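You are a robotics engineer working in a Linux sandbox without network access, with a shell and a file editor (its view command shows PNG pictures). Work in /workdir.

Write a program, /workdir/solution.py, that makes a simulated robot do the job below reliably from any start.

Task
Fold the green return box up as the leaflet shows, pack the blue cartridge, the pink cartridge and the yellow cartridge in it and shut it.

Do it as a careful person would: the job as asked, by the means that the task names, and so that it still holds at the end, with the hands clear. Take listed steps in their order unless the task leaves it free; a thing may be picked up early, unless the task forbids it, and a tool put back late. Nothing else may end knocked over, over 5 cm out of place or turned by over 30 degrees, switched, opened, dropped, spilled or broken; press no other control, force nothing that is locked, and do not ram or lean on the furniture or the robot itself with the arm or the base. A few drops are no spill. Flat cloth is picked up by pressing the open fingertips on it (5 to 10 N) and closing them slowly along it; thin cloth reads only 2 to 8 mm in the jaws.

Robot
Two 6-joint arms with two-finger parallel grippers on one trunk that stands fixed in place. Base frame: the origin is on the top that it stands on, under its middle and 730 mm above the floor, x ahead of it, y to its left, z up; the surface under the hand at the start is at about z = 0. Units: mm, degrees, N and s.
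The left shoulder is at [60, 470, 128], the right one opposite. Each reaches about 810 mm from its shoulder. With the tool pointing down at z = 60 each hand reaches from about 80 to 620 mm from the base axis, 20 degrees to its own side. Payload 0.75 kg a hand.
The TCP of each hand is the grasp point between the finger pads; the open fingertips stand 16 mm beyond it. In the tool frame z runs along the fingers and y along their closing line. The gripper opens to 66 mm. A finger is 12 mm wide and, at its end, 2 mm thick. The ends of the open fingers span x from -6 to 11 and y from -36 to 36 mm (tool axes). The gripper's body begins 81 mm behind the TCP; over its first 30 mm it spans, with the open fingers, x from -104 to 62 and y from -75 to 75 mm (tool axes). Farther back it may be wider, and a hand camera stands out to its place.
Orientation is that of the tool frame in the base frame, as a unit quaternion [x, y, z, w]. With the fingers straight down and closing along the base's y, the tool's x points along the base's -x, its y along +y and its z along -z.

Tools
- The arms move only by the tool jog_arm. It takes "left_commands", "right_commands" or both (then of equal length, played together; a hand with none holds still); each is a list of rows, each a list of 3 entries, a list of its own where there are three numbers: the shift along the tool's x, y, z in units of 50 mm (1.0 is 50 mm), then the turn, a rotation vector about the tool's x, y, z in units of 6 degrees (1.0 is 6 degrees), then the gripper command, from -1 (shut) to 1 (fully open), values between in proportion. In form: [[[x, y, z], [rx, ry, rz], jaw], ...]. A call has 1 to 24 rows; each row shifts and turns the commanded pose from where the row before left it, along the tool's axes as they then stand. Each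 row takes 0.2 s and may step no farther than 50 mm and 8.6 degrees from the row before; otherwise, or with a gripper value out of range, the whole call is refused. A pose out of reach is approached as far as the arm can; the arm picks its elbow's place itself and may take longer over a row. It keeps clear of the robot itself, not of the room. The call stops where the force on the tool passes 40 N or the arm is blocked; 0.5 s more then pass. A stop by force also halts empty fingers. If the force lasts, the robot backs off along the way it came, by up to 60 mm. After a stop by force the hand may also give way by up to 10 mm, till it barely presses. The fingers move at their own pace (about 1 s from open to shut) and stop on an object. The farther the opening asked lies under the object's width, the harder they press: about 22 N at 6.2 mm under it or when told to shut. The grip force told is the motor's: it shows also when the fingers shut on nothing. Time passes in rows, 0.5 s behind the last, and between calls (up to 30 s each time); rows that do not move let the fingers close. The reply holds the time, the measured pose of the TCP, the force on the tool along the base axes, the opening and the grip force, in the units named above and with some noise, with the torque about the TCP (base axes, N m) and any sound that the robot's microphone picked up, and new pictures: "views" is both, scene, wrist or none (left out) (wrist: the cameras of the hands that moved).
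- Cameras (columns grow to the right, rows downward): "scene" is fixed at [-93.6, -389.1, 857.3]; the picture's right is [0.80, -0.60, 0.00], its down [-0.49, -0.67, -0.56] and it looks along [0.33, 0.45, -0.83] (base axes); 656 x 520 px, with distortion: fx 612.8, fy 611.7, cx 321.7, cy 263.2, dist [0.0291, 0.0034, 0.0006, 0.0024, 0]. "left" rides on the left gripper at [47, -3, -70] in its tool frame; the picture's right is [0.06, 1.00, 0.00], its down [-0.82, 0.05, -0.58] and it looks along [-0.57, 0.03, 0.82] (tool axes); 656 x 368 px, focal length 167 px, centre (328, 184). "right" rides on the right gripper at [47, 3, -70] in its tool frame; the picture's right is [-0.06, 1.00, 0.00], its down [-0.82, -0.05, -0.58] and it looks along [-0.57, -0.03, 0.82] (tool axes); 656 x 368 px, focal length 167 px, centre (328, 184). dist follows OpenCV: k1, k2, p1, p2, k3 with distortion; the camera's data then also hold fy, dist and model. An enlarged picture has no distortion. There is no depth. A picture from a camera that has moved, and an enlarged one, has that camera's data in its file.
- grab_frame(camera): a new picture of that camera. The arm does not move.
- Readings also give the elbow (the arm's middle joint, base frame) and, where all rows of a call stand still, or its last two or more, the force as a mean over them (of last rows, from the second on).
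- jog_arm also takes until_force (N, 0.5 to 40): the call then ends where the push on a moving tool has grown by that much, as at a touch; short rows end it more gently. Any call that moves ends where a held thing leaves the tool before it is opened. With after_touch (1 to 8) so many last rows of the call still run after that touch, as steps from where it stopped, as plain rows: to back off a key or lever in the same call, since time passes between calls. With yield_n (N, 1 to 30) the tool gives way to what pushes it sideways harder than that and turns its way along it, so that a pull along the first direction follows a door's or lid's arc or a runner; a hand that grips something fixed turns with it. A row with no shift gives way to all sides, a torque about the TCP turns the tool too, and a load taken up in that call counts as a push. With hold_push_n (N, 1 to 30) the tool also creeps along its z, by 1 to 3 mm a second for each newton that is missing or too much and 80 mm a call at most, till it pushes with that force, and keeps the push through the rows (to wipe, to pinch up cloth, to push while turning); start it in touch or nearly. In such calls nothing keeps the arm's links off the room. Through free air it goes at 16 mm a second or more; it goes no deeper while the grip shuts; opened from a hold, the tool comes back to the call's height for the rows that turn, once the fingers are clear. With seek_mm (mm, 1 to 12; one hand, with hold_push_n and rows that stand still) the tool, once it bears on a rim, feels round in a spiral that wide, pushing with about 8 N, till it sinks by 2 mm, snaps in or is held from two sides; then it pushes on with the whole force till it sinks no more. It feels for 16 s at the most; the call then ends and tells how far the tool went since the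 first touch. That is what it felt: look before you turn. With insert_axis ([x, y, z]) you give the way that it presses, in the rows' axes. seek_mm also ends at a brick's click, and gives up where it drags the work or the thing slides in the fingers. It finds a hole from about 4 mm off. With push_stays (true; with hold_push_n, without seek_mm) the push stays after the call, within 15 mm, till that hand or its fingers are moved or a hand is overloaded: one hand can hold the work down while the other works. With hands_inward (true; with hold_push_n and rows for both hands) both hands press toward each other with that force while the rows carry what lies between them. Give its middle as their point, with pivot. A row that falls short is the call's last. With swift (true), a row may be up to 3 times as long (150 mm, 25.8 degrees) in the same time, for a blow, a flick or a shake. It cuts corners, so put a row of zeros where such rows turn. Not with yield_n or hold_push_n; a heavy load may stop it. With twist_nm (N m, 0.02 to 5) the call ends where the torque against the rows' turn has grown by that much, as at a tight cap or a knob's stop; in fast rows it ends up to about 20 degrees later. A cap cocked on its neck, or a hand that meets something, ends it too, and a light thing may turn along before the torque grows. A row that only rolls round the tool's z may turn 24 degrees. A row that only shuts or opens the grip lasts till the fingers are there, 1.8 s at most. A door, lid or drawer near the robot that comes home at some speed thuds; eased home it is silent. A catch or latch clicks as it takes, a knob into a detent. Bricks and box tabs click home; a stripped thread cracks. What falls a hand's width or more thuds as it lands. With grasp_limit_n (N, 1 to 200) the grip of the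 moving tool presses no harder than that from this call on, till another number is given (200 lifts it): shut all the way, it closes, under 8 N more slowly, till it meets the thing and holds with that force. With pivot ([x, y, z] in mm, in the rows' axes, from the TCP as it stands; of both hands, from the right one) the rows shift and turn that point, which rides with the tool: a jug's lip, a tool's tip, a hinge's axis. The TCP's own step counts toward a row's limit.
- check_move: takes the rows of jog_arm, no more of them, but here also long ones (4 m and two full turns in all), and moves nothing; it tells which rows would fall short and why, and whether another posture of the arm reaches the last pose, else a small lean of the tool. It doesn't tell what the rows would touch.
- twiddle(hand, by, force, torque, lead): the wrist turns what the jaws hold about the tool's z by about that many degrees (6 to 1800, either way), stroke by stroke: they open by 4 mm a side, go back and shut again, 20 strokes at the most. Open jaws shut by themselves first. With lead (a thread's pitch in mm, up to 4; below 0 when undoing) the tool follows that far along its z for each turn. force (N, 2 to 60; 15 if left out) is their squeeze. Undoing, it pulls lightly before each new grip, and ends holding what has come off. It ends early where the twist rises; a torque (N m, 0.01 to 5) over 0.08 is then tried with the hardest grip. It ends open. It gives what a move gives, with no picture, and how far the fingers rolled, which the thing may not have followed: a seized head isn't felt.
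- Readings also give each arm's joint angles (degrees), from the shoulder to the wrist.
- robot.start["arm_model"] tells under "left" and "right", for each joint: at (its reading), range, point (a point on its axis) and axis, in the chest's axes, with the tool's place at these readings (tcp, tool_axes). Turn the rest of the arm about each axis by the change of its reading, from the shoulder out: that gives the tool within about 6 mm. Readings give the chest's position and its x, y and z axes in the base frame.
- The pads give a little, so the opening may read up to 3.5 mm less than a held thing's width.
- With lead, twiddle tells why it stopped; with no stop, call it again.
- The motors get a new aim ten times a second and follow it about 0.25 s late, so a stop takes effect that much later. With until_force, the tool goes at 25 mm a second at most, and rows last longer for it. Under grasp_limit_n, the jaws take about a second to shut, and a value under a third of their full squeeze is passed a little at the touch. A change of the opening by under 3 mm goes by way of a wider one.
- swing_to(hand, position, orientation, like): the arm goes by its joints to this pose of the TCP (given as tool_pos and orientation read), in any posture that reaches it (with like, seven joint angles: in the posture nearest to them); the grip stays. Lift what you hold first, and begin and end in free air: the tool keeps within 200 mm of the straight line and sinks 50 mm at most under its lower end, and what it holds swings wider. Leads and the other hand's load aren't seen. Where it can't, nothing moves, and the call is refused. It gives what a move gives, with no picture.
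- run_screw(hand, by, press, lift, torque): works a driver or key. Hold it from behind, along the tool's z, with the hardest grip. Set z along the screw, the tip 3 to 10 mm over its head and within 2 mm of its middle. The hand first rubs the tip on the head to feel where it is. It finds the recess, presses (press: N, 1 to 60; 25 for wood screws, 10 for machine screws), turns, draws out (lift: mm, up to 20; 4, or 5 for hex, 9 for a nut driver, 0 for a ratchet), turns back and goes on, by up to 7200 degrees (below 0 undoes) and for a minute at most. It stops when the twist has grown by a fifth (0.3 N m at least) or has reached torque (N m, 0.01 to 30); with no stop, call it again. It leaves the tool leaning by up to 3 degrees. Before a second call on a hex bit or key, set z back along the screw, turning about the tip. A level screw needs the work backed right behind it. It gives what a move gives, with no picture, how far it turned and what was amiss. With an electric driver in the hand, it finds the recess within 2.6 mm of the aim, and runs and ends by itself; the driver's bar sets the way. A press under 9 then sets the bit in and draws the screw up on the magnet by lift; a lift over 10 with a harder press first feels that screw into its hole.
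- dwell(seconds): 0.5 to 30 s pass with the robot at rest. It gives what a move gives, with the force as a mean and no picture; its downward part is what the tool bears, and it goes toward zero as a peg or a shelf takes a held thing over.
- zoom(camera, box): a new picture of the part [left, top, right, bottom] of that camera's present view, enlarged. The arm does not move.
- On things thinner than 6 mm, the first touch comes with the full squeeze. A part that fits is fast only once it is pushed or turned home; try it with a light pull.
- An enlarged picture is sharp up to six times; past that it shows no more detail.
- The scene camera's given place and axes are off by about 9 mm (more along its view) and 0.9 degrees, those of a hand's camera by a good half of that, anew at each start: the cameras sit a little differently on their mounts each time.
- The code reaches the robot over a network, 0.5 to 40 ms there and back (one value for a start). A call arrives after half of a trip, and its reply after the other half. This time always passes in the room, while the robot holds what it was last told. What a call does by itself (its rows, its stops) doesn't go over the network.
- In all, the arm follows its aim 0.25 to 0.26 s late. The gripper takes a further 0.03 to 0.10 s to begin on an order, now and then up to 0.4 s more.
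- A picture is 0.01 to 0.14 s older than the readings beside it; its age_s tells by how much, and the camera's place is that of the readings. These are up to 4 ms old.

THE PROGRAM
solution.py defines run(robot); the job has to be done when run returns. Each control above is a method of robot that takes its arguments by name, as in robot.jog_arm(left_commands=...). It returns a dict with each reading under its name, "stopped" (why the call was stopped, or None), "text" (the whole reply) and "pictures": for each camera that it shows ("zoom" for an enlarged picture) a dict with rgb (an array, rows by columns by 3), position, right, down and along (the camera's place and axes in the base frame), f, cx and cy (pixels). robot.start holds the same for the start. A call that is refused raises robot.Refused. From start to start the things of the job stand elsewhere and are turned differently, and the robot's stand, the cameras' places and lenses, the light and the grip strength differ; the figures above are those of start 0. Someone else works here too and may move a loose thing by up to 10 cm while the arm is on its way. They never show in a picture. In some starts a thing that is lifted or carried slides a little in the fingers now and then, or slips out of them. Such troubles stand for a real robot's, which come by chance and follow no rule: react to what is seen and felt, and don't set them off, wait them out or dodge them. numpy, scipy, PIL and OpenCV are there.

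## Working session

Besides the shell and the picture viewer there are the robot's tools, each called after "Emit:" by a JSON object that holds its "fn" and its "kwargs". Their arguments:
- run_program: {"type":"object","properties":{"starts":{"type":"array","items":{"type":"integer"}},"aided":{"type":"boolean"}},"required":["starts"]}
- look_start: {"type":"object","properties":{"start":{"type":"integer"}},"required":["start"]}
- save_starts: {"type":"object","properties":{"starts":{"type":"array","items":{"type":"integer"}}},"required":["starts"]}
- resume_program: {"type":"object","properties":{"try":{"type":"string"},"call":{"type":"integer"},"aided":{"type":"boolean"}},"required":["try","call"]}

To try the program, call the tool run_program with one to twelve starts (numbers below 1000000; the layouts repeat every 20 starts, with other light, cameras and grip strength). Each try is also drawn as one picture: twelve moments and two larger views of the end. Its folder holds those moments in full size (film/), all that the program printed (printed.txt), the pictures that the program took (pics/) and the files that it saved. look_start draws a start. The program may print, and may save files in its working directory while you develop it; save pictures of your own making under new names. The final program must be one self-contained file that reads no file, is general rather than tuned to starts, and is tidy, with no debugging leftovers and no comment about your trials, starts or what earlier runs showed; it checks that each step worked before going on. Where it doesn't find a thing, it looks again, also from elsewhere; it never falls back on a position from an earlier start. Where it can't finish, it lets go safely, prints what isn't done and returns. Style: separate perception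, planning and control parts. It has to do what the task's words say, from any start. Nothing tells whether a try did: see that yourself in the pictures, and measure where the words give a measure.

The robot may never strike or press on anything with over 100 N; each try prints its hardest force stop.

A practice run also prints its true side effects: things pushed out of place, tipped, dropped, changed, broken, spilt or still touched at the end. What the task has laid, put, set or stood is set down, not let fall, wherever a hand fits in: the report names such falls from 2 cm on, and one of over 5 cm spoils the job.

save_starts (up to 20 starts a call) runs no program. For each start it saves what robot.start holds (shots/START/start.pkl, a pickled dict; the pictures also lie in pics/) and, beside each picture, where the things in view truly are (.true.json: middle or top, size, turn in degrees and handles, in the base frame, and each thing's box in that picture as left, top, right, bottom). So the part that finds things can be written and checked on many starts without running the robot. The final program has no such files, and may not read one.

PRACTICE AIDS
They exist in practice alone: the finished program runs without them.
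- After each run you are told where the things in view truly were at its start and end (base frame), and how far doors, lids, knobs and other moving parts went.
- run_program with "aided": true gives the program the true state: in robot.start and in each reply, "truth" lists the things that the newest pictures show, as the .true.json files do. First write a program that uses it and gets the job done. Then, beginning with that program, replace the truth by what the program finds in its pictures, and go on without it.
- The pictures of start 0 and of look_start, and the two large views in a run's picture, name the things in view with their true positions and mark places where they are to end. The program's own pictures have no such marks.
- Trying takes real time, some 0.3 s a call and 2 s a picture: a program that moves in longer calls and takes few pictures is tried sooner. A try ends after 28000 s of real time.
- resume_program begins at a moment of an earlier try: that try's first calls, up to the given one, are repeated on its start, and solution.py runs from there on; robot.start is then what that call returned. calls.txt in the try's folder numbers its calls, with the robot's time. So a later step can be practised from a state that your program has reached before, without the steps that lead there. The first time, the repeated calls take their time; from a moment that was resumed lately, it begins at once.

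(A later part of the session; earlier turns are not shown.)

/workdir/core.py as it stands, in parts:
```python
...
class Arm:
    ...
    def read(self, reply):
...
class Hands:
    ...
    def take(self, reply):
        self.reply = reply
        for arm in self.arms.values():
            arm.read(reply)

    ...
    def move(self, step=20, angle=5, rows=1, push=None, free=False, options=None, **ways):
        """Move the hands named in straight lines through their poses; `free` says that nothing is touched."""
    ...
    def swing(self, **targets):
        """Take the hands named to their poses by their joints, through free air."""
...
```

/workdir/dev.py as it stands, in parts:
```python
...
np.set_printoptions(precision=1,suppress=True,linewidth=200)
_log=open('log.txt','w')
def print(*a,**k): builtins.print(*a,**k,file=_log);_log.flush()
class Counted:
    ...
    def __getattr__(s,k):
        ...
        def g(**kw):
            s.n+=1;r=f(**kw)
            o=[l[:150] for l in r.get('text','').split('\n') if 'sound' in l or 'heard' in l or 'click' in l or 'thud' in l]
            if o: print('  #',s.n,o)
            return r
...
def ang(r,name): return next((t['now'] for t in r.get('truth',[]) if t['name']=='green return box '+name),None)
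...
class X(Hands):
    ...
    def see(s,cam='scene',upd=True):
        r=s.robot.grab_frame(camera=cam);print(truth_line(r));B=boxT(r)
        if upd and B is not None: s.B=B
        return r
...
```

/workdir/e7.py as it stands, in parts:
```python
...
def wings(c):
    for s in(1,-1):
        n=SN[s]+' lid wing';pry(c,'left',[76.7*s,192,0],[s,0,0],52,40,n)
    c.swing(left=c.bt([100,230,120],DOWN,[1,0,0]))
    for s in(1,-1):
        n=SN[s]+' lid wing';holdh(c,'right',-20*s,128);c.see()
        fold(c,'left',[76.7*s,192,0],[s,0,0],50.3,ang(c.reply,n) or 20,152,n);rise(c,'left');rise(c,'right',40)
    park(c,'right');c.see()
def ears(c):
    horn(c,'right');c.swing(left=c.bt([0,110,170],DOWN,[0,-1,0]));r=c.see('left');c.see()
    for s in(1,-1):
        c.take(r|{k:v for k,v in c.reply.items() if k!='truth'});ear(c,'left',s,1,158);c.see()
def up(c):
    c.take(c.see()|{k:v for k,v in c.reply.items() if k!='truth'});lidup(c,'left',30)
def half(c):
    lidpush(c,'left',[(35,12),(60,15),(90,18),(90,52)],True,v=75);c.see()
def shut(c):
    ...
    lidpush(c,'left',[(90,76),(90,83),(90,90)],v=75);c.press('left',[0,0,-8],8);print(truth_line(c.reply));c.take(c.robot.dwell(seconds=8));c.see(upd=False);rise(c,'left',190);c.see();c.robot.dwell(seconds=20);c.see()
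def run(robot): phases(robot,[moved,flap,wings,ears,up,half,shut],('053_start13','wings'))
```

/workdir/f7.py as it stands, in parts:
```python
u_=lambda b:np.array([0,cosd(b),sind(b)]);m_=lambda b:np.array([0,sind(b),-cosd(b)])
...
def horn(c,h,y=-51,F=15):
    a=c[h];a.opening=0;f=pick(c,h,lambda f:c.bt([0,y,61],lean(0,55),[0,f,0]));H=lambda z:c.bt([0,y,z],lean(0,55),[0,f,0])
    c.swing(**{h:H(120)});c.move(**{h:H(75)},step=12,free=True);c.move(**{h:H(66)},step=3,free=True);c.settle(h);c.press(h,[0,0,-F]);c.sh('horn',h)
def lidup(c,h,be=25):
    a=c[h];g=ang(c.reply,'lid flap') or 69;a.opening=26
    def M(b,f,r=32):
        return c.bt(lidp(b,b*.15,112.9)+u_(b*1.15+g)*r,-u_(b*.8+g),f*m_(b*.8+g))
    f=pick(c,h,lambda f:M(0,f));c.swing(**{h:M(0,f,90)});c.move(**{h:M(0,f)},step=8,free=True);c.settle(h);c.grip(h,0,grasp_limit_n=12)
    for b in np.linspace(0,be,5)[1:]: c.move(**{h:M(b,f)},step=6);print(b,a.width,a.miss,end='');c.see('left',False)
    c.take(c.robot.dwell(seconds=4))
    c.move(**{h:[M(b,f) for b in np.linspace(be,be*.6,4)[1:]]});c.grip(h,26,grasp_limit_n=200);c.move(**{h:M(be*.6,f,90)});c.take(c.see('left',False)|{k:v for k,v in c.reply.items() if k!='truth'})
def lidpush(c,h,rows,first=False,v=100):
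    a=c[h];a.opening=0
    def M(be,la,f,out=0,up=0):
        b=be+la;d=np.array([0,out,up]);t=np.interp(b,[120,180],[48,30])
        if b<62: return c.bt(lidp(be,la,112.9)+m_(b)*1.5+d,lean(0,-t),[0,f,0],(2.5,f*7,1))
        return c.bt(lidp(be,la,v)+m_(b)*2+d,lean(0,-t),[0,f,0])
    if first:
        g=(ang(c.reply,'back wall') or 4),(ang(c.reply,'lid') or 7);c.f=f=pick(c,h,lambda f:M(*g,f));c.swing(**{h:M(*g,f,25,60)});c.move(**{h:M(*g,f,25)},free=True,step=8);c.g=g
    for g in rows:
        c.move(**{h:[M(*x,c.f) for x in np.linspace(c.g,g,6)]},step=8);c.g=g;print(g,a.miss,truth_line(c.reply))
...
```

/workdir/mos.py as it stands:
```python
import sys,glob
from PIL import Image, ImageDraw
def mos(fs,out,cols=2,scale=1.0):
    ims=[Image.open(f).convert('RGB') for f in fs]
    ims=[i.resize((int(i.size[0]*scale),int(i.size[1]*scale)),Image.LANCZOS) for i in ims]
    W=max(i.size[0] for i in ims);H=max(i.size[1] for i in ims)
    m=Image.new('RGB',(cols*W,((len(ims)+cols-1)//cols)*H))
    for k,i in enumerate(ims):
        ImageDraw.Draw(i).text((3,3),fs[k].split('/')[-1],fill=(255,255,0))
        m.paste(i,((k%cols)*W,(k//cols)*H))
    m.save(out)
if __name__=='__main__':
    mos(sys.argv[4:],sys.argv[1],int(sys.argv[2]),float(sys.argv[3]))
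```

View /workdir/v/a.png

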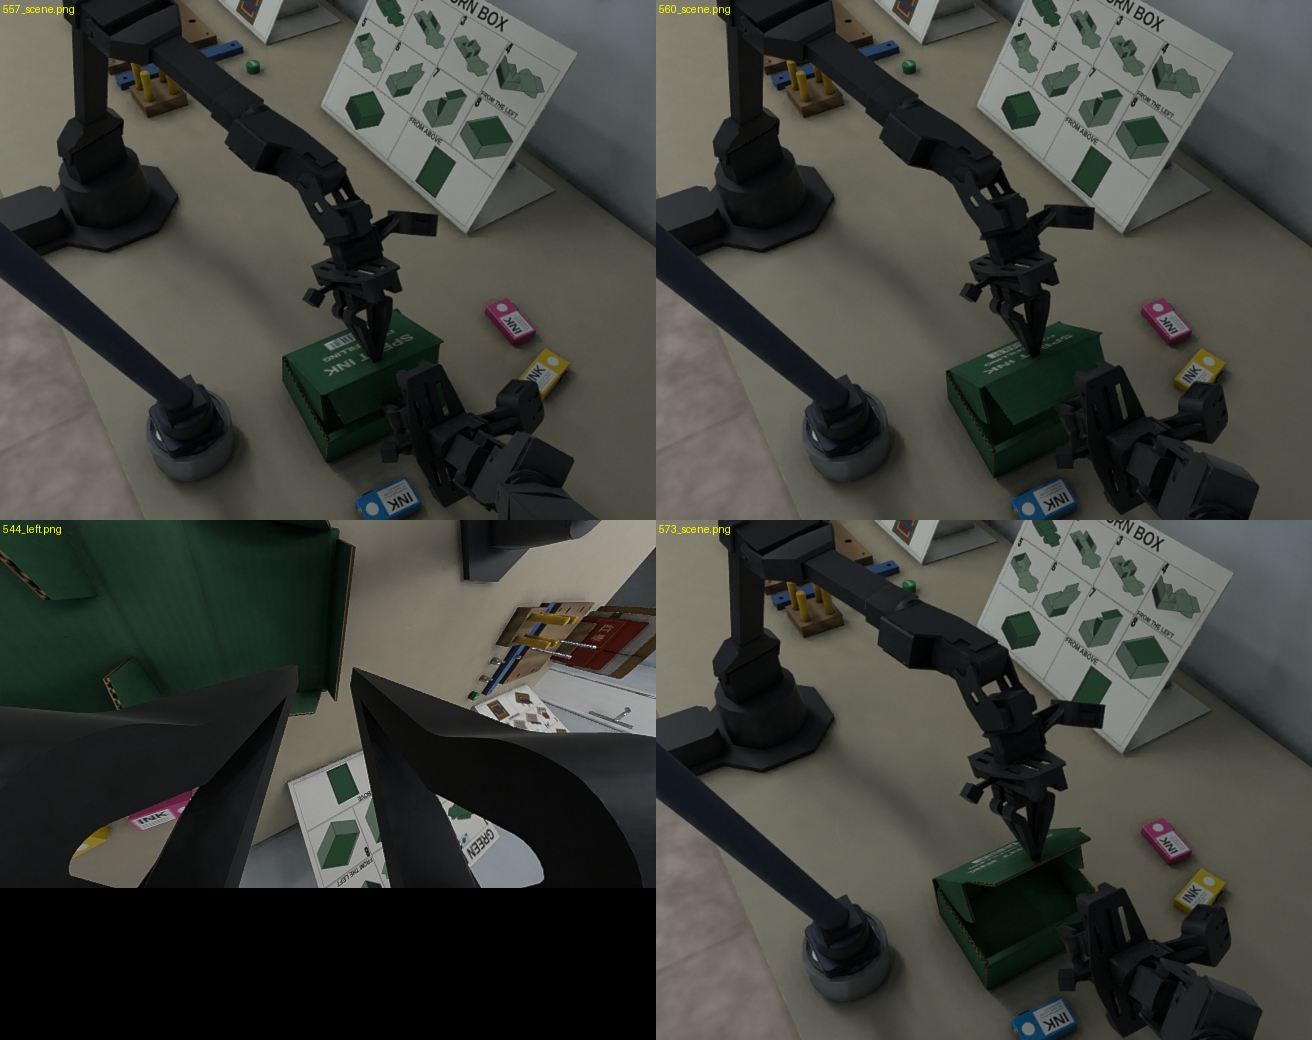

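```bash
cd /workdir && ls runs/054_start13/film; python mos.py v/a.png 3 0.8 $(ls runs/054_start13/pics/*.png | sed -n '2,4p') $(ls runs/054_start13/film/*.png | head -3); head -c 1500 runs/054_start13/log.txt
```

```text
00_459s.png
01_516s.png
02_576s.png
03_644s.png
04_697s.png
05_745s.png
06_777s.png
07_819s.png
08_825s.png
09_835s.png
10_854s.png
11_875s.png
horn r #436 tip [  0.9 -52.6  62.5] err [ 0.9 -1.6 -0. ] F [ 0.4  2.  11. ] 0.1
    box[207.0, -68.0, 2.0] yaw2.0 tilt0 BW=-0 FW=90 IW=91 L=0 LBE=83 LLW=86 LS=90 RBE=85 RFE=90 RS=89 WT=88
    box[207.0, -68.0, 2.0] yaw2.0 tilt0 BW=-0 FW=90 IW=91 L=0 LBE=83 LLW=86 LS=90 RBE=85 RFE=90 RS=89 WT=88
  CUT stopped in row 2 (left hand): the force on the tool passed its limit at 40 N (the readings are from after the stop); the commanded pose is now the measured one []
right back ear w0.0    box[207.0, -68.0, 2.0] yaw1.0 tilt0 BW=-0 FW=90 IW=91 L=0 LBE=83 LS=90 RBE=76 RFE=90 RLW=93 RS=91 WT=88 rest 70.8
    box[207.0, -68.0, 2.0] yaw2.0 tilt0 BW=-0 FW=90 IW=91 L=0 LBE=83 LS=90 RBE=71 RFE=90 RLW=93 RS=91 WT=88
left back ear w2.2    box[179.0, -99.0, 3.0] yaw-21.0 tilt1 BW=-1 FW=90 IW=91 L=0 LBE=134 LLW=86 LS=90 RBE=71 RFE=90 RS=91 WT=88 rest 70.8
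    box[182.0, -95.0, 2.0] yaw-19.0 tilt0 BW=-0 FW=90 IW=91 L=0 LBE=71 LLW=86 LS=90 RBE=71 RFE=90 RS=91 WT=88
CK ears 465 t 777.2
    box[182.0, -95.0, 2.0] yaw-19.0 tilt0 BW=-0 FW=90 IW=91 L=0 LBE=71 LLW=86 LS=90 RBE=71 RFE=90 RS=91 WT=88
7.5 2.3 [-2.7 -0.8  0.6]    box[185.0, -97.0, 6.0] yaw-18.0 tilt4 FW=90 IW=91 L=1 LF=70 LLW=86 LS=90 RBE=71 RFE=90 RLW=93 RS=91 WT=88
15.0 2.3 [-3.9 -0.7 -1. ]    box[187.0, -102.0, 11.0] yaw-18.0 tilt8 FW=90 IW=91 L=1 LF=71 LLW=86 LS=90 RBE=71 RFE=90 RLW=93 RS=91 WT=88
22.5 2.3 [-3.9 -1.3 -1.3]    box[186.0, -108.0, 16.0] yaw-17.0 tilt13 BW=1 FW=90 IW=91 L=2 LF=72 LLW=86 RBE=71 RFE=90 RLW=93 RS=91 WT=88
30.
```

View /workdir/v/a.png

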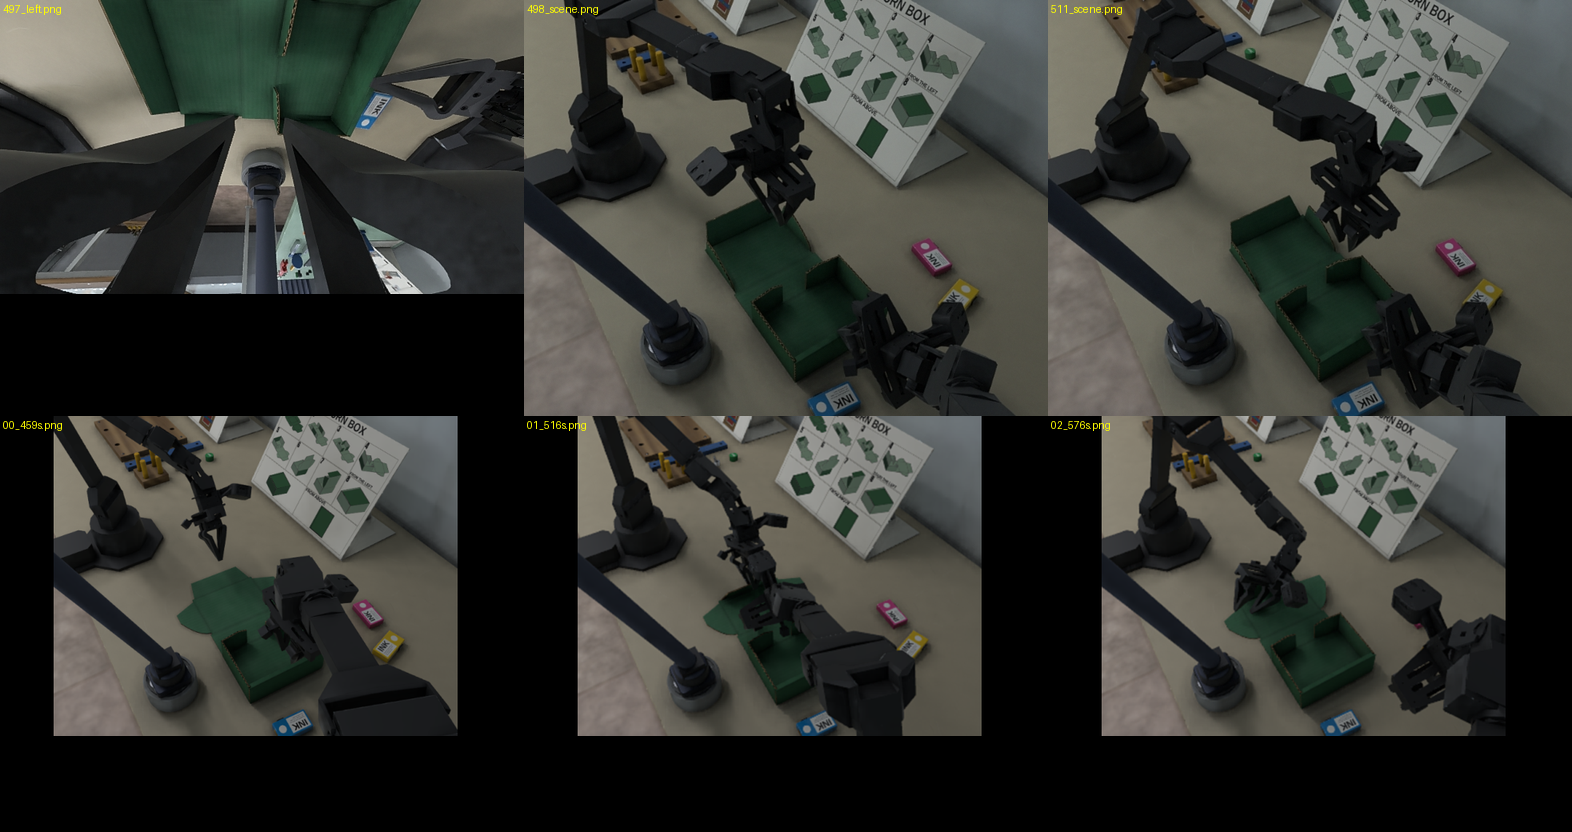

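```bash
cd /workdir && python - <<'EOF'
import pickle,numpy as np
n,s=pickle.load(open('runs/053_start13/wings.ck','rb'))
for h in('left','right'): print(h,np.degrees(s['a'][h]['trim']).round(2))
s=open('e7.py').read()
s=s.replace("    horn(c,'right');c.swing","    c['left'].trim*=0;c['right'].trim*=0;horn(c,'right');c.swing")
open('e7.py','w').write(s)
EOF
./mk f1.py f2.py f3.py f4.py f5.py f6.py f7.py e7.py
```

```text
left [ 0.48  2.52  0.86  2.95 -2.22 -1.06]
right [ 0.26  1.06  0.23 -0.15  0.12 -0.25]
```

Emit:
{"fn": "resume_program", "kwargs": {"try": "053_start13", "call": 427, "aided": true}}

```text
start 13: the program ran to its end; ended at 880 s after 90 calls; force stops 1, the hardest at 45 N; side effects: none; picture: runs/055_start13/film.png
truly, at the start (base frame, mm): green return box middle [295.0, 174.0, 2.0], turned -7.0 degrees; blue cartridge middle [189.0, -112.0, 8.0], turned 153.0 degrees; green return box inside top [295.0, 176.0, 3.0], turned -7.0 degrees; pink cartridge middle [448.0, -62.0, 8.0], turned 85.0 degrees; yellow cartridge middle [424.0, -152.0, 8.0], turned 16.0 degrees; green return box right side middle [404.0, 160.0, 2.0], turned to -0.0 degrees (shut 90.0, open 0.0); green return box right front ear middle [393.0, 73.0, 2.0], turned to -0.0 degrees (shut 90.0, open 0.0); green return box right back ear middle [415.0, 247.0, 2.0], turned to 0.0 degrees (shut 90.0, open 0.0); green return box front wall middle [283.0, 84.0, 2.0], turned to -0.0 degrees (shut 90.0, open 0.0); green return box back wall middle [306.0, 264.0, 2.0], turned to -0.0 degrees (shut 90.0, open 0.0); green return box wall top middle [279.0, 52.0, 2.0], turned to -0.0 degrees (shut 90.0, open 0.0); green return box inner wall middle [275.0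, 20.0, 2.0], turned to -0.0 degrees (shut 90.0, open 0.0); green return box right lid wing middle [414.0, 340.0, 2.0], turned to 0.0 degrees (shut 90.0, open 0.0); green return box lid middle [316.0, 349.0, 2.0], turned to -0.0 degrees (shut 90.0, open 0.0); leaflet middle [598.0, 319.0, 133.0], turned -88.0 degrees; green return box left side middle [185.0, 187.0, 2.0], turned to -0.0 degrees (shut 90.0, open 0.0)
truly, at the end (base frame, mm): green return box middle [213.0, -34.0, 2.0], turned -1.0 degrees; blue cartridge middle [154.0, -188.0, 8.0], turned 174.0 degrees; green return box inside top [213.0, -32.0, 3.0], turned -1.0 degrees; pink cartridge middle [448.0, -62.0, 8.0], turned 85.0 degrees; yellow cartridge middle [424.0, -152.0, 8.0], turned 16.0 degrees; green return box wall top middle [212.0, -92.0, 60.0], turned to 89.0 degrees (shut 90.0, open 0.0); green return box front wall middle [212.0, -96.0, 31.0], turned to 89.5 degrees (shut 90.0, open 0.0); green return box inner wall middle [212.0, -88.0, 31.0], turned to 90.3 degrees (shut 90.0, open 0.0); green return box right front ear middle [265.0, -93.0, 31.0], turned to 89.6 degrees (shut 90.0, open 0.0); green return box right side middle [295.0, -35.0, 31.0], turned to 89.2 degrees (shut 90.0, open 0.0); green return box left side middle [131.0, -32.0, 31.0], turned to 89.2 degrees (shut 90.0, open 0.0); green return box right back ear middle [267.0, 21.0, 31.0], turned to 93.9 degrees (shut 90.0, open 0.0); green return box left back ear middle [162.0, 25.0, 31.0], turned to 91.1 degrees (shut 90.0, open 0.0); green return box back wall middle [215.0, 57.0, 2.0], turned to -0.0 degrees (shut 90.0, open 0.0); green return box right lid wing middle [293.0, 144.0, 22.0], turned to 92.9 degrees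 (shut 90.0, open 0.0); green return box left lid wing middle [138.0, 147.0, 22.0], turned to 85.9 degrees (shut 90.0, open 0.0)
truly, parts that move: green return box right side turns from 90 (shut) to 0 (open) degrees: -0 at the start, -0 to 89.5 on the way, 89.2 at the end; green return box right front ear turns from 90 (shut) to 0 (open) degrees: -0 at the start, -0 to 90.1 on the way, 89.6 at the end; green return box right back ear turns from 90 (shut) to 0 (open) degrees: 0 at the start, 0 to 161.1 on the way, 93.9 at the end; green return box front wall turns from 90 (shut) to 0 (open) degrees: -0 at the start, -0 to 90.4 on the way, 89.5 at the end; green return box back wall turns from 90 (shut) to 0 (open) degrees: -0 at the start, -1.1 to -0 on the way, -0 at the end; green return box wall top turns from 90 (shut) to 0 (open) degrees: -0 at the start, -0 to 89 on the way, 89 at the end; green return box inner wall turns from 90 (shut) to 0 (open) degrees: -0 at the start, -0 to 90.8 on the way, 90.3 at the end; green return box right lid wing turns from 90 (shut) to 0 (open) degrees: 0 at the start, 0 to 93 on the way, 92.9 at the end
```

```bash
cd /workdir && ./lg
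```

```text
horn r #437 tip [-0.6 -51.3 62.2] err [-0.7 -0.3 -0. ] F [-0.8 0.9 11.6] 0.1 | box[207, -68, 2] yaw2 IW=91 LLW=86 RLW=93 RS=89 WT=88 | box[207, -68, 2] yaw2 IW=91 LLW=86 RLW=93 RS=89 WT=88
right back ear w2.2 box[208, -69, 2] yaw0 IW=91 RBE=161 RLW=93 WT=89 rest 94 | box[209, -69, 2] yaw0 IW=91 RBE=94 RLW=93 RS=89 WT=89
left back ear w2.4 box[209, -69, 2] yaw0 tilt1 BW=-1 LBE=157 LLW=86 LS=89 RBE=94 RS=89 WT=89 rest 91.2 | box[209, -69, 2] yaw0 LBE=91 LLW=86 LS=89 RBE=94 RS=89 WT=89
CK ears 467 t 778.7 | box[209, -69, 2] yaw0 LBE=91 LLW=86 LS=89 RBE=94 RS=89 WT=89
7.5 2.3 [-1.3 -2.8 1.8] box[209, -69, 2] yaw0 tilt1 L=3 LF=67 LLW=86 LS=89 RBE=94 RLW=93 RS=89 WT=89
15 2.3 [-1.9 -3.7 2.3] box[209, -69, 2] yaw0 tilt1 L=7 LF=66 LLW=86 LS=89 RBE=94 RLW=93 RS=89 WT=89
22.5 2.6 [-2.8 -4.4 2. ] box[209, -69, 2] yaw0 tilt1 L=12 LF=63 LLW=86 LS=89 RBE=94 RLW=93 RS=89 WT=89
30 2.5 [-4.6 -5.4 1.5] box[210, -69, 2] yaw-1 L=14 LF=60 LLW=86 LS=89 RBE=94 RLW=93 RS=89 WT=89 | box[210, -70, 2] yaw-1 L=-1 LBE=91 LF=65 LS=89 RBE=94 RLW=93 RS=89 WT=89
CK up 489 t 811
 CUT stopped in row 7 (left hand): the force on the tool passed its limit at 45 N (the readings are from after the stop); the commanded pose is now the measured one []
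(35, 12) [-2.9 -1. -2.4] box[213, -34, 2] yaw-1 LF=76 LLW=86 LS=89 RLW=93 RS=89 WT=89
(60, 15) [-2.3 -0.1 -2.1] box[213, -34, 2] yaw-1 LBE=91 LS=89 RBE=94 RLW=93 RS=89 WT=89
(90, 18) [-3.3 -0.6 -1.2] box[213, -34, 2] yaw-1 LBE=91 LS=89 RBE=94 RLW=93 RS=89 WT=89
(90, 52) [-4.5 -1.1 -2. ] box[213, -34, 2] yaw-1 LBE=91 LS=89 RBE=94 RLW=93 RS=89 WT=89 | box[213, -34, 2] yaw-1 LBE=91 LS=89 RBE=94 RLW=93 RS=89 WT=89
CK half 496 t 829.8 | box[213, -34, 2] yaw-1 LBE=91 LS=89 RBE=94 RLW=93 RS=89 WT=89 | box[213, -34, 2] yaw-1 LBE=91 LS=89 RBE=94 RLW=93 RS=89 WT=89
[-8.2 -7.6 -19.4] box[213, -34, 2] yaw-1 LBE=91 LS=89 RBE=94 RLW=93 RS=89 WT=89
60 [-6.8 -8.4 -19.3] [-4.3 -0.7 -1.2] box[213, -34, 2] yaw-1 LBE=91 LS=89 RBE=94 RLW=93 RS=89 WT=89
69 [-6.7 -8.3 -19. ] [-4.1 -1.5 -2.3] box[213, -34, 2] yaw-1 LBE=91 LS=89 RBE=94 RLW=93 RS=89 WT=89 | box[213, -34, 2] yaw-1 LBE=91 LS=89 RBE=94 RLW=93 RS=89 WT=89
(90, 76) [-3.7 -0.3 -2.5] box[213, -34, 2] yaw-1 LBE=91 LS=89 RBE=94 RLW=93 RS=89 WT=89
(90, 83) [-3.3 0.2 -1.7] box[213, -34, 2] yaw-1 LBE=91 LS=89 RBE=94 RLW=93 RS=89 WT=89
(90, 90) [-2.9 0.5 -2.3] box[213, -34, 2] yaw-1 LBE=91 LS=89 RBE=94 RLW=93 RS=89 WT=89 | box[213, -34, 2] yaw-1 LBE=91 LS=89 RBE=94 RLW=93 RS=89 WT=89 | box[213, -34, 2] yaw-1 LBE=91 LS=89 RBE=94 RLW=93 RS=89 WT=89 | box[213, -34, 2] yaw-1 LBE=91 LLW=86 LS=89 RBE=94 RLW=93 RS=89 WT=89 | box[213, -34
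CK shut 517 t 859.3
```

```bash
cd /workdir; python - <<'EOF'
s=open('f7.py').read()
s=s.replace("-u_(b*.8+g),f*m_(b*.8+g))","-u_(min(128,b*.9+g)),f*m_(min(128,b*.9+g)))").replace("u_(b*1.15+g)*r,","u_(min(128,b*.9+g))*r,")
s=s.replace("print(b,a.width,a.miss,end='');c.see('left',False)","print(b,a.width,a.miss)")
s=s.replace("c.take(c.robot.dwell(seconds=4))","c.take(c.robot.dwell(seconds=4));c.see(upd=False)")
open('f7.py','w').write(s)
s=open('e7.py').read()
s=s.replace("lidup(c,'left',30)","lidup(c,'left',62)").replace("('053_start13','wings')","('055_start13','ears')")
s=s.replace("    lidpush(c,'left',[(35,12),(60,15),(90,18),(90,52)],True,v=75);c.see()","    c['left'].trim*=0;c.take(c.see()|{k:v for k,v in c.reply.items() if k!='truth'});lidpush(c,'left',[(60,15),(90,18),(90,52)],True,v=75);c.see()")
open('e7.py','w').write(s)
EOF
./mk f1.py f2.py f3.py f4.py f5.py f6.py f7.py e7.py; sed -i 's/ s\/ \[LR\]BE=8\[3-7\]\/\/g;//' lg
```

```text
(no output)
```

Emit:
{"fn": "resume_program", "kwargs": {"try": "055_start13", "call": 467, "aided": true}}

```text
start 13: the program ran to its end; ended at 804 s after 13 calls; force stops 0; side effects: ink box flap is still touched; ink box roll is still touched; picture: runs/056_start13/film.png
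truly, at the start (base frame, mm): green return box middle [295.0, 174.0, 2.0], turned -7.0 degrees; blue cartridge middle [189.0, -112.0, 8.0], turned 153.0 degrees; green return box inside top [295.0, 176.0, 3.0], turned -7.0 degrees; pink cartridge middle [448.0, -62.0, 8.0], turned 85.0 degrees; yellow cartridge middle [424.0, -152.0, 8.0], turned 16.0 degrees; green return box right side middle [404.0, 160.0, 2.0], turned to -0.0 degrees (shut 90.0, open 0.0); green return box right front ear middle [393.0, 73.0, 2.0], turned to -0.0 degrees (shut 90.0, open 0.0); green return box right back ear middle [415.0, 247.0, 2.0], turned to 0.0 degrees (shut 90.0, open 0.0); green return box front wall middle [283.0, 84.0, 2.0], turned to -0.0 degrees (shut 90.0, open 0.0); green return box back wall middle [306.0, 264.0, 2.0], turned to -0.0 degrees (shut 90.0, open 0.0); green return box wall top middle [279.0, 52.0, 2.0], turned to -0.0 degrees (shut 90.0, open 0.0); green return box inner wall middle [275.0, 20.0, 2.0], turned to -0.0 degrees (shut 90.0, open 0.0); green return box right lid wing middle [414.0, 340.0, 2.0], turned to 0.0 degrees (shut 90.0, open 0.0); green return box lid middle [316.0, 349.0, 2.0], turned to -0.0 degrees (shut 90.0, open 0.0); leaflet middle [598.0, 319.0, 133.0], turned -88.0 degrees; green return box left side middle [185.0, 187.0, 2.0], turned to -0.0 degrees (shut 90.0, open 0.0)
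truly, at the end (base frame, mm): green return box middle [210.0, -69.0, 2.0], turned -1.0 degrees; blue cartridge middle [154.0, -188.0, 8.0], turned 174.0 degrees; green return box inside top [210.0, -67.0, 4.0], turned -1.0 degrees; pink cartridge middle [448.0, -62.0, 8.0], turned 85.0 degrees; yellow cartridge middle [424.0, -152.0, 8.0], turned 16.0 degrees; green return box wall top middle [209.0, -127.0, 60.0], turned to 89.1 degrees (shut 90.0, open 0.0); green return box lid flap middle [211.0, 90.0, 158.0], turned to 57.3 degrees (shut 90.0, open 0.0); green return box front wall middle [209.0, -131.0, 31.0], turned to 90.4 degrees (shut 90.0, open 0.0); green return box inner wall middle [209.0, -124.0, 31.0], turned to 90.2 degrees (shut 90.0, open 0.0); green return box lid middle [211.0, 67.0, 89.0], turned to 12.6 degrees (shut 90.0, open 0.0); green return box right side middle [292.0, -70.0, 32.0], turned to 89.2 degrees (shut 90.0, open 0.0); green return box right lid wing middle [287.0, 51.0, 104.0], turned to 92.9 degrees (shut 90.0, open 0.0); green return box left side middle [128.0, -69.0, 32.0], turned to 89.2 degrees (shut 90.0, open 0.0); green return box left lid wing middle [132.0, 53.0, 104.0], turned to 85.9 degrees (shut 90.0, open 0.0); green return box right back ear middle [263.0, -14.0, 33.0], turned to 94.0 degrees (shut 90.0, open 0.0); green return box left back ear middle [158.0, -11.0, 33.0], turned to 91.2 degrees (shut 90.0, open 0.0)
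truly, parts that move: green return box right side turns from 90 (shut) to 0 (open) degrees: -0 at the start, -0 to 89.5 on the way, 89.2 at the end; green return box right front ear turns from 90 (shut) to 0 (open) degrees: -0 at the start, -0 to -0 on the way, -0 at the end; green return box right back ear turns from 90 (shut) to 0 (open) degrees: 0 at the start, 0 to 161.1 on the way, 94 at the end; green return box front wall turns from 90 (shut) to 0 (open) degrees: -0 at the start, -0 to 90.4 on the way, 90.4 at the end; green return box back wall turns from 90 (shut) to 0 (open) degrees: -0 at the start, -1.1 to -0 on the way, -0 at the end; green return box wall top turns from 90 (shut) to 0 (open) degrees: -0 at the start, -0 to 89.1 on the way, 89.1 at the end; green return box inner wall turns from 90 (shut) to 0 (open) degrees: -0 at the start, -0 to 90.8 on the way, 90.2 at the end; green return box right lid wing turns from 90 (shut) to 0 (open) degrees: 0 at the start, 0 to 93 on the way, 92.9 at the end
```

```bash
cd /workdir && sed 's/ \(LS\|RS\|LBE\|RBE\|LFE\|RFE\|FW\|IW\|WT\)=[0-9]*//g; s/\.0\b//g; s/  */ /g' $(./last)/log.txt
```

```text
 box[209, -69, 2] yaw0 tilt0 BW=-0 L=0 LLW=86 RLW=93
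15.5 2.3 [-2.2 -1.6 2.1]
31 2.5 [-3.2 -1.6 1.2]
46.5 2.4 [-3.5 -0.2 -2. ]
TROUBLE the left arm cannot reach [211. 56. 189.]
 box[210, -69, 2] yaw-1 tilt1 L=13 LF=57 LLW=86 RLW=93
```

```bash
cd /workdir && sed -i 's/min(128,/min(114,/g' f7.py && sed -i "s/lidup(c,'left',62)/lidup(c,'left',52)/" e7.py && sed -i "s/g=(ang(c.reply,'back wall') or 4)/g=(ang(c.reply,'back wall') or 18)/" f7.py && ./mk f1.py f2.py f3.py f4.py f5.py f6.py f7.py e7.py
```

```text
(no output)
```

Emit:
{"fn": "resume_program", "kwargs": {"try": "055_start13", "call": 467, "aided": true}}

```text
start 13: the program ran to its end; ended at 885 s after 53 calls; force stops 0; side effects: none; picture: runs/057_start13/film.png
truly, at the start (base frame, mm): green return box middle [295.0, 174.0, 2.0], turned -7.0 degrees; blue cartridge middle [189.0, -112.0, 8.0], turned 153.0 degrees; green return box inside top [295.0, 176.0, 3.0], turned -7.0 degrees; pink cartridge middle [448.0, -62.0, 8.0], turned 85.0 degrees; yellow cartridge middle [424.0, -152.0, 8.0], turned 16.0 degrees; green return box right side middle [404.0, 160.0, 2.0], turned to -0.0 degrees (shut 90.0, open 0.0); green return box right front ear middle [393.0, 73.0, 2.0], turned to -0.0 degrees (shut 90.0, open 0.0); green return box right back ear middle [415.0, 247.0, 2.0], turned to 0.0 degrees (shut 90.0, open 0.0); green return box front wall middle [283.0, 84.0, 2.0], turned to -0.0 degrees (shut 90.0, open 0.0); green return box back wall middle [306.0, 264.0, 2.0], turned to -0.0 degrees (shut 90.0, open 0.0); green return box wall top middle [279.0, 52.0, 2.0], turned to -0.0 degrees (shut 90.0, open 0.0); green return box inner wall middle [275.0, 20.0, 2.0], turned to -0.0 degrees (shut 90.0, open 0.0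); green return box right lid wing middle [414.0, 340.0, 2.0], turned to 0.0 degrees (shut 90.0, open 0.0); green return box lid middle [316.0, 349.0, 2.0], turned to -0.0 degrees (shut 90.0, open 0.0); leaflet middle [598.0, 319.0, 133.0], turned -88.0 degrees; green return box left side middle [185.0, 187.0, 2.0], turned to -0.0 degrees (shut 90.0, open 0.0)
truly, at the end (base frame, mm): green return box middle [210.0, -69.0, 2.0], turned 0.0 degrees; blue cartridge middle [154.0, -188.0, 8.0], turned 174.0 degrees; green return box inside top [210.0, -67.0, 3.0], turned 0.0 degrees; pink cartridge middle [448.0, -62.0, 8.0], turned 85.0 degrees; yellow cartridge middle [424.0, -152.0, 8.0], turned 16.0 degrees; green return box wall top middle [209.0, -128.0, 60.0], turned to 89.3 degrees (shut 90.0, open 0.0); green return box front wall middle [209.0, -131.0, 31.0], turned to 89.5 degrees (shut 90.0, open 0.0); green return box inner wall middle [209.0, -124.0, 31.0], turned to 90.0 degrees (shut 90.0, open 0.0); green return box right front ear middle [262.0, -128.0, 31.0], turned to 89.6 degrees (shut 90.0, open 0.0); green return box right side middle [292.0, -70.0, 31.0], turned to 89.2 degrees (shut 90.0, open 0.0); green return box left side middle [128.0, -68.0, 31.0], turned to 89.2 degrees (shut 90.0, open 0.0); green return box right back ear middle [263.0, -13.0, 31.0], turned to 94.0 degrees (shut 90.0, open 0.0); green return box left back ear middle [158.0, -11.0, 31.0], turned to 91.2 degrees (shut 90.0, open 0.0); green return box back wall middle [211.0, 21.0, 9.0], turned to 15.1 degrees (shut 90.0, open 0.0); green return box right lid wing middle [287.0, 101.0, 50.0], turned to 92.9 degrees (shut 90.0, open 0.0); green return box left lid wing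 middle [133.0, 102.0, 50.0], turned to 85.9 degrees (shut 90.0, open 0.0)
truly, parts that move: green return box right side turns from 90 (shut) to 0 (open) degrees: -0 at the start, -0 to 89.3 on the way, 89.2 at the end; green return box right front ear turns from 90 (shut) to 0 (open) degrees: -0 at the start, -0 to 89.6 on the way, 89.6 at the end; green return box right back ear turns from 90 (shut) to 0 (open) degrees: 0 at the start, 0 to 94 on the way, 94 at the end; green return box front wall turns from 90 (shut) to 0 (open) degrees: -0 at the start, -0 to 90.5 on the way, 89.5 at the end; green return box back wall turns from 90 (shut) to 0 (open) degrees: -0 at the start, -0 to 19.8 on the way, 15.1 at the end; green return box wall top turns from 90 (shut) to 0 (open) degrees: -0 at the start, -0 to 89.3 on the way, 89.3 at the end; green return box inner wall turns from 90 (shut) to 0 (open) degrees: -0 at the start, -0 to 90.4 on the way, 90 at the end; green return box right lid wing turns from 90 (shut) to 0 (open) degrees: 0 at the start, 0 to 92.9 on the way, 92.9 at the end
```

```bash
cd /workdir && sed 's/ \(LS\|RS\|LBE\|RBE\|LFE\|RFE\|FW\|IW\|WT\)=[0-9]*//g; s/\.0\b//g; s/  */ /g' $(./last)/log.txt
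```

```text
 box[209, -69, 2] yaw0 tilt0 BW=-0 L=0 LLW=86
13 2.2 [-2.1 -1.6 1.4]
26 2.2 [-3.1 -2.7 1.7]
39 2.3 [-3.8 -2.2 -0.7]
52 2.3 [-3.7 0. -2.6]
 box[210, -69, 3] yaw-1 tilt1 L=11 LF=55 LLW=86 RLW=93
 box[210, -69, 2] yaw0 tilt0 BW=20 LF=63 RLW=93
CK up 486 t 813.7
 box[210, -69, 2] yaw0 tilt0 BW=20 LF=63 RLW=93
(60, 15) [ -3.7 3.3 -19.2] box[210, -69, 2] yaw0 tilt0 L=-2 LLW=86 RLW=93
(90, 18) [ -2.2 2.3 -21.5] box[210, -69, 2] yaw0 tilt0 BW=15 L=-2 RLW=93
(90, 52) [ -2.9 4.8 -23.7] box[210, -69, 2] yaw0 tilt0 BW=15 L=-2 RLW=93
 box[210, -69, 2] yaw0 tilt0 BW=15 L=-2 RLW=93
CK half 493 t 829.9
 box[210, -69, 2] yaw0 tilt0 BW=15 L=-2 RLW=93
 box[210, -69, 2] yaw0 tilt0 BW=15 L=-2 LLW=86 RLW=93
[-3.9 -3.1 -3.4] box[210, -69, 2] yaw0 tilt0 BW=15 L=-2 LLW=86 RLW=93
60 [-3.3 -3.8 -3.9] [ -3.8 4.8 -24.6] box[210, -69, 2] yaw0 tilt0 BW=15 L=-2 LLW=86 RLW=93
69 [-3.1 -3.7 -3.6] [ -2.6 5.3 -25.5] box[210, -69, 2] yaw0 tilt0 BW=15 L=-2 LLW=86 RLW=93
 box[210, -69, 2] yaw0 tilt0 BW=15 L=-2 RLW=93
(90, 76) [ -3.7 5.2 -25.3] box[210, -69, 2] yaw0 tilt0 BW=15 L=-2 RLW=93
(90, 83) [ -3.8 6.1 -25. ] box[210, -69, 2] yaw0 tilt0 BW=15 L=-2 RLW=93
(90, 90) [ -5.1 6.6 -24.3] box[210, -69, 2] yaw0 tilt0 BW=15 L=-2 RLW=93
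 box[210, -69, 2] yaw0 tilt0 BW=15 L=-2 RLW=93
 box[210, -69, 2] yaw0 tilt0 BW=15 L=-2 RLW=93
 box[210, -69, 2] yaw0 tilt0 BW=15 LLW=86 RLW=93
 box[210, -69, 2] yaw0 tilt0 BW=15 LLW=86 RLW=93
CK shut 520 t 864.1
```

```bash
cd /workdir && python - <<'EOF'
s=open('dev.py').read()
s=s.replace("            o=[l[:150]","            _txt.write(f'--{s.n} {k} '+' / '.join(l for l in r.get('text','').split('\\n') if not l.startswith(('left_','right_','chest','clock','truth')))[:700]+'\\n');_txt.flush()\n            o=[l[:150]").replace("_log=open('log.txt','w')","_log=open('log.txt','w');_txt=open('texts.txt','w')")
open('dev.py','w').write(s)
s=open('f7.py').read()
s=s.replace("(ang(c.reply,'lid') or 7)","(ang(c.reply,'lid') or -3)").replace("c.swing(**{h:M(*g,f,25,60)});c.move(**{h:M(*g,f,25)},free=True,step=8);","c.swing(**{h:M(*g,f,18,60)});print(a.miss,np.degrees(a.q));c.move(**{h:M(*g,f,18)},step=8);print(a.miss,np.degrees(a.q));")
open('f7.py','w').write(s)
EOF
sed -i "s/('055_start13','ears')/('057_start13','up')/" e7.py; ./mk f1.py f2.py f3.py f4.py f5.py f6.py f7.py e7.py
```

```text
(no output)
```

Emit:
{"fn": "resume_program", "kwargs": {"try": "057_start13", "call": 486, "aided": true}}

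```text
start 13: the program ran to its end; ended at 884 s after 34 calls; force stops 0; side effects: none; picture: runs/058_start13/film.png
truly, at the start (base frame, mm): green return box middle [295.0, 174.0, 2.0], turned -7.0 degrees; blue cartridge middle [189.0, -112.0, 8.0], turned 153.0 degrees; green return box inside top [295.0, 176.0, 3.0], turned -7.0 degrees; pink cartridge middle [448.0, -62.0, 8.0], turned 85.0 degrees; yellow cartridge middle [424.0, -152.0, 8.0], turned 16.0 degrees; green return box right side middle [404.0, 160.0, 2.0], turned to -0.0 degrees (shut 90.0, open 0.0); green return box right front ear middle [393.0, 73.0, 2.0], turned to -0.0 degrees (shut 90.0, open 0.0); green return box right back ear middle [415.0, 247.0, 2.0], turned to 0.0 degrees (shut 90.0, open 0.0); green return box front wall middle [283.0, 84.0, 2.0], turned to -0.0 degrees (shut 90.0, open 0.0); green return box back wall middle [306.0, 264.0, 2.0], turned to -0.0 degrees (shut 90.0, open 0.0); green return box wall top middle [279.0, 52.0, 2.0], turned to -0.0 degrees (shut 90.0, open 0.0); green return box inner wall middle [275.0, 20.0, 2.0], turned to -0.0 degrees (shut 90.0, open 0.0); green return box right lid wing middle [414.0, 340.0, 2.0], turned to 0.0 degrees (shut 90.0, open 0.0); green return box lid middle [316.0, 349.0, 2.0], turned to -0.0 degrees (shut 90.0, open 0.0); leaflet middle [598.0, 319.0, 133.0], turned -88.0 degrees; green return box left side middle [185.0, 187.0, 2.0], turned to -0.0 degrees (shut 90.0, open 0.0)
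truly, at the end (base frame, mm): green return box middle [210.0, -69.0, 2.0], turned 0.0 degrees; blue cartridge middle [154.0, -188.0, 8.0], turned 174.0 degrees; green return box inside top [210.0, -67.0, 3.0], turned 0.0 degrees; pink cartridge middle [448.0, -62.0, 8.0], turned 85.0 degrees; yellow cartridge middle [424.0, -152.0, 8.0], turned 16.0 degrees; green return box wall top middle [209.0, -128.0, 60.0], turned to 89.3 degrees (shut 90.0, open 0.0); green return box front wall middle [209.0, -131.0, 31.0], turned to 89.5 degrees (shut 90.0, open 0.0); green return box inner wall middle [209.0, -124.0, 31.0], turned to 90.0 degrees (shut 90.0, open 0.0); green return box right front ear middle [262.0, -128.0, 31.0], turned to 89.6 degrees (shut 90.0, open 0.0); green return box right side middle [292.0, -70.0, 31.0], turned to 89.2 degrees (shut 90.0, open 0.0); green return box left side middle [128.0, -68.0, 31.0], turned to 89.2 degrees (shut 90.0, open 0.0); green return box right back ear middle [263.0, -13.0, 31.0], turned to 94.0 degrees (shut 90.0, open 0.0); green return box left back ear middle [158.0, -11.0, 31.0], turned to 91.2 degrees (shut 90.0, open 0.0); green return box back wall middle [211.0, 21.0, 9.0], turned to 14.7 degrees (shut 90.0, open 0.0); green return box right lid wing middle [287.0, 102.0, 49.0], turned to 92.9 degrees (shut 90.0, open 0.0); green return box left lid wing middle [133.0, 103.0, 49.0], turned to 85.9 degrees (shut 90.0, open 0.0)
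truly, parts that move: green return box right side turns from 90 (shut) to 0 (open) degrees: -0 at the start, -0 to 89.3 on the way, 89.2 at the end; green return box right front ear turns from 90 (shut) to 0 (open) degrees: -0 at the start, -0 to 89.6 on the way, 89.6 at the end; green return box right back ear turns from 90 (shut) to 0 (open) degrees: 0 at the start, 0 to 94 on the way, 94 at the end; green return box front wall turns from 90 (shut) to 0 (open) degrees: -0 at the start, -0 to 90.5 on the way, 89.5 at the end; green return box back wall turns from 90 (shut) to 0 (open) degrees: -0 at the start, -0 to 19.8 on the way, 14.7 at the end; green return box wall top turns from 90 (shut) to 0 (open) degrees: -0 at the start, -0 to 89.3 on the way, 89.3 at the end; green return box inner wall turns from 90 (shut) to 0 (open) degrees: -0 at the start, -0 to 90.4 on the way, 90 at the end; green return box right lid wing turns from 90 (shut) to 0 (open) degrees: 0 at the start, 0 to 92.9 on the way, 92.9 at the end
```

```bash
cd /workdir && sed 's/ \(LS\|RS\|LBE\|RBE\|LFE\|RFE\|FW\|IW\|WT\)=[0-9]*//g; s/\.0\b//g; s/  */ /g' $(./last)/log.txt; head -7 $(./last)/texts.txt | cut -c1-400
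```

```text
 box[210, -69, 2] yaw0 tilt0 BW=20 LF=63 RLW=93
[ -3. 4.3 -21.3] [ 44.5 -15.7 142.7 68.7 35. -8.8]
[ -6.9 7.6 -19.7] [ 44.5 -4.6 147.6 93. 32. -37.7]
(60, 15) [ -4.2 4.6 -26.6] box[210, -69, 2] yaw0 tilt0 L=-2 LLW=86 RLW=93
(90, 18) [ -3.6 3. -30. ] box[210, -69, 2] yaw0 tilt0 BW=15 L=-2 RLW=93
(90, 52) [ -5.7 5.1 -31.3] box[210, -69, 2] yaw0 tilt0 BW=15 L=-2 RLW=93
 box[210, -69, 2] yaw0 tilt0 BW=15 L=-2 RLW=93
CK half 493 t 829.7
 box[210, -69, 2] yaw0 tilt0 BW=15 L=-2 RLW=93
 box[210, -69, 2] yaw0 tilt0 BW=15 L=-2 LLW=86 RLW=93
[-4.5 -2.3 -3.5] box[210, -69, 2] yaw0 tilt0 BW=15 L=-2 LLW=86 RLW=93
60 [-3.3 -3.6 -4.1] [ -7.1 5.9 -32.8] box[210, -69, 2] yaw0 tilt0 BW=15 L=-2 LLW=86 RLW=93
69 [-3.1 -3.7 -3.3] [ -5.7 6.6 -33.4] box[210, -69, 2] yaw0 tilt0 BW=15 L=-2 LLW=86 RLW=93
 box[210, -69, 2] yaw0 tilt0 BW=15 L=-2 RLW=93
(90, 76) [ -4.7 6. -33.7] box[210, -69, 2] yaw0 tilt0 BW=15 L=-2 RLW=93
(90, 83) [ -5.6 6.2 -33.4] box[210, -69, 2] yaw0 tilt0 BW=15 L=-2 RLW=93
(90, 90) [ -7.1 7. -33.1] box[210, -69, 2] yaw0 tilt0 BW=15 L=-2 RLW=93
 box[210, -69, 2] yaw0 tilt0 BW=15 LLW=86 RLW=93
 box[210, -69, 2] yaw0 tilt0 BW=15 LLW=86 RLW=93
 box[210, -69, 2] yaw0 tilt0 BW=15 LLW=86 RLW=93
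 box[210, -69, 2] yaw0 tilt0 BW=15 LLW=86 RLW=93
CK shut 520 t 863.8
--487 grab_frame taken
--488 jog_arm left joints allow a turn about the tool's z of: [160.0, -180.0] / stops so far: 1, the hardest at 46 N
--489 jog_arm left joints allow a turn about the tool's z of: [130.0, -210.0] / stops so far: 1, the hardest at 46 N
--490 jog_arm left joints allow a turn about the tool's z of: [180.0, -160.0] / stops so far: 1, the hardest at 46 N
--491 jog_arm left joints allow a turn about the tool's z of: [200.0, -150.0] / stops so far: 1, the hardest at 46 N
--492 jog_arm left joints allow a turn about the tool's z of: [220.0, -130.0] / stops so far: 1, the hardest at 46 N
--493 grab_frame taken
```

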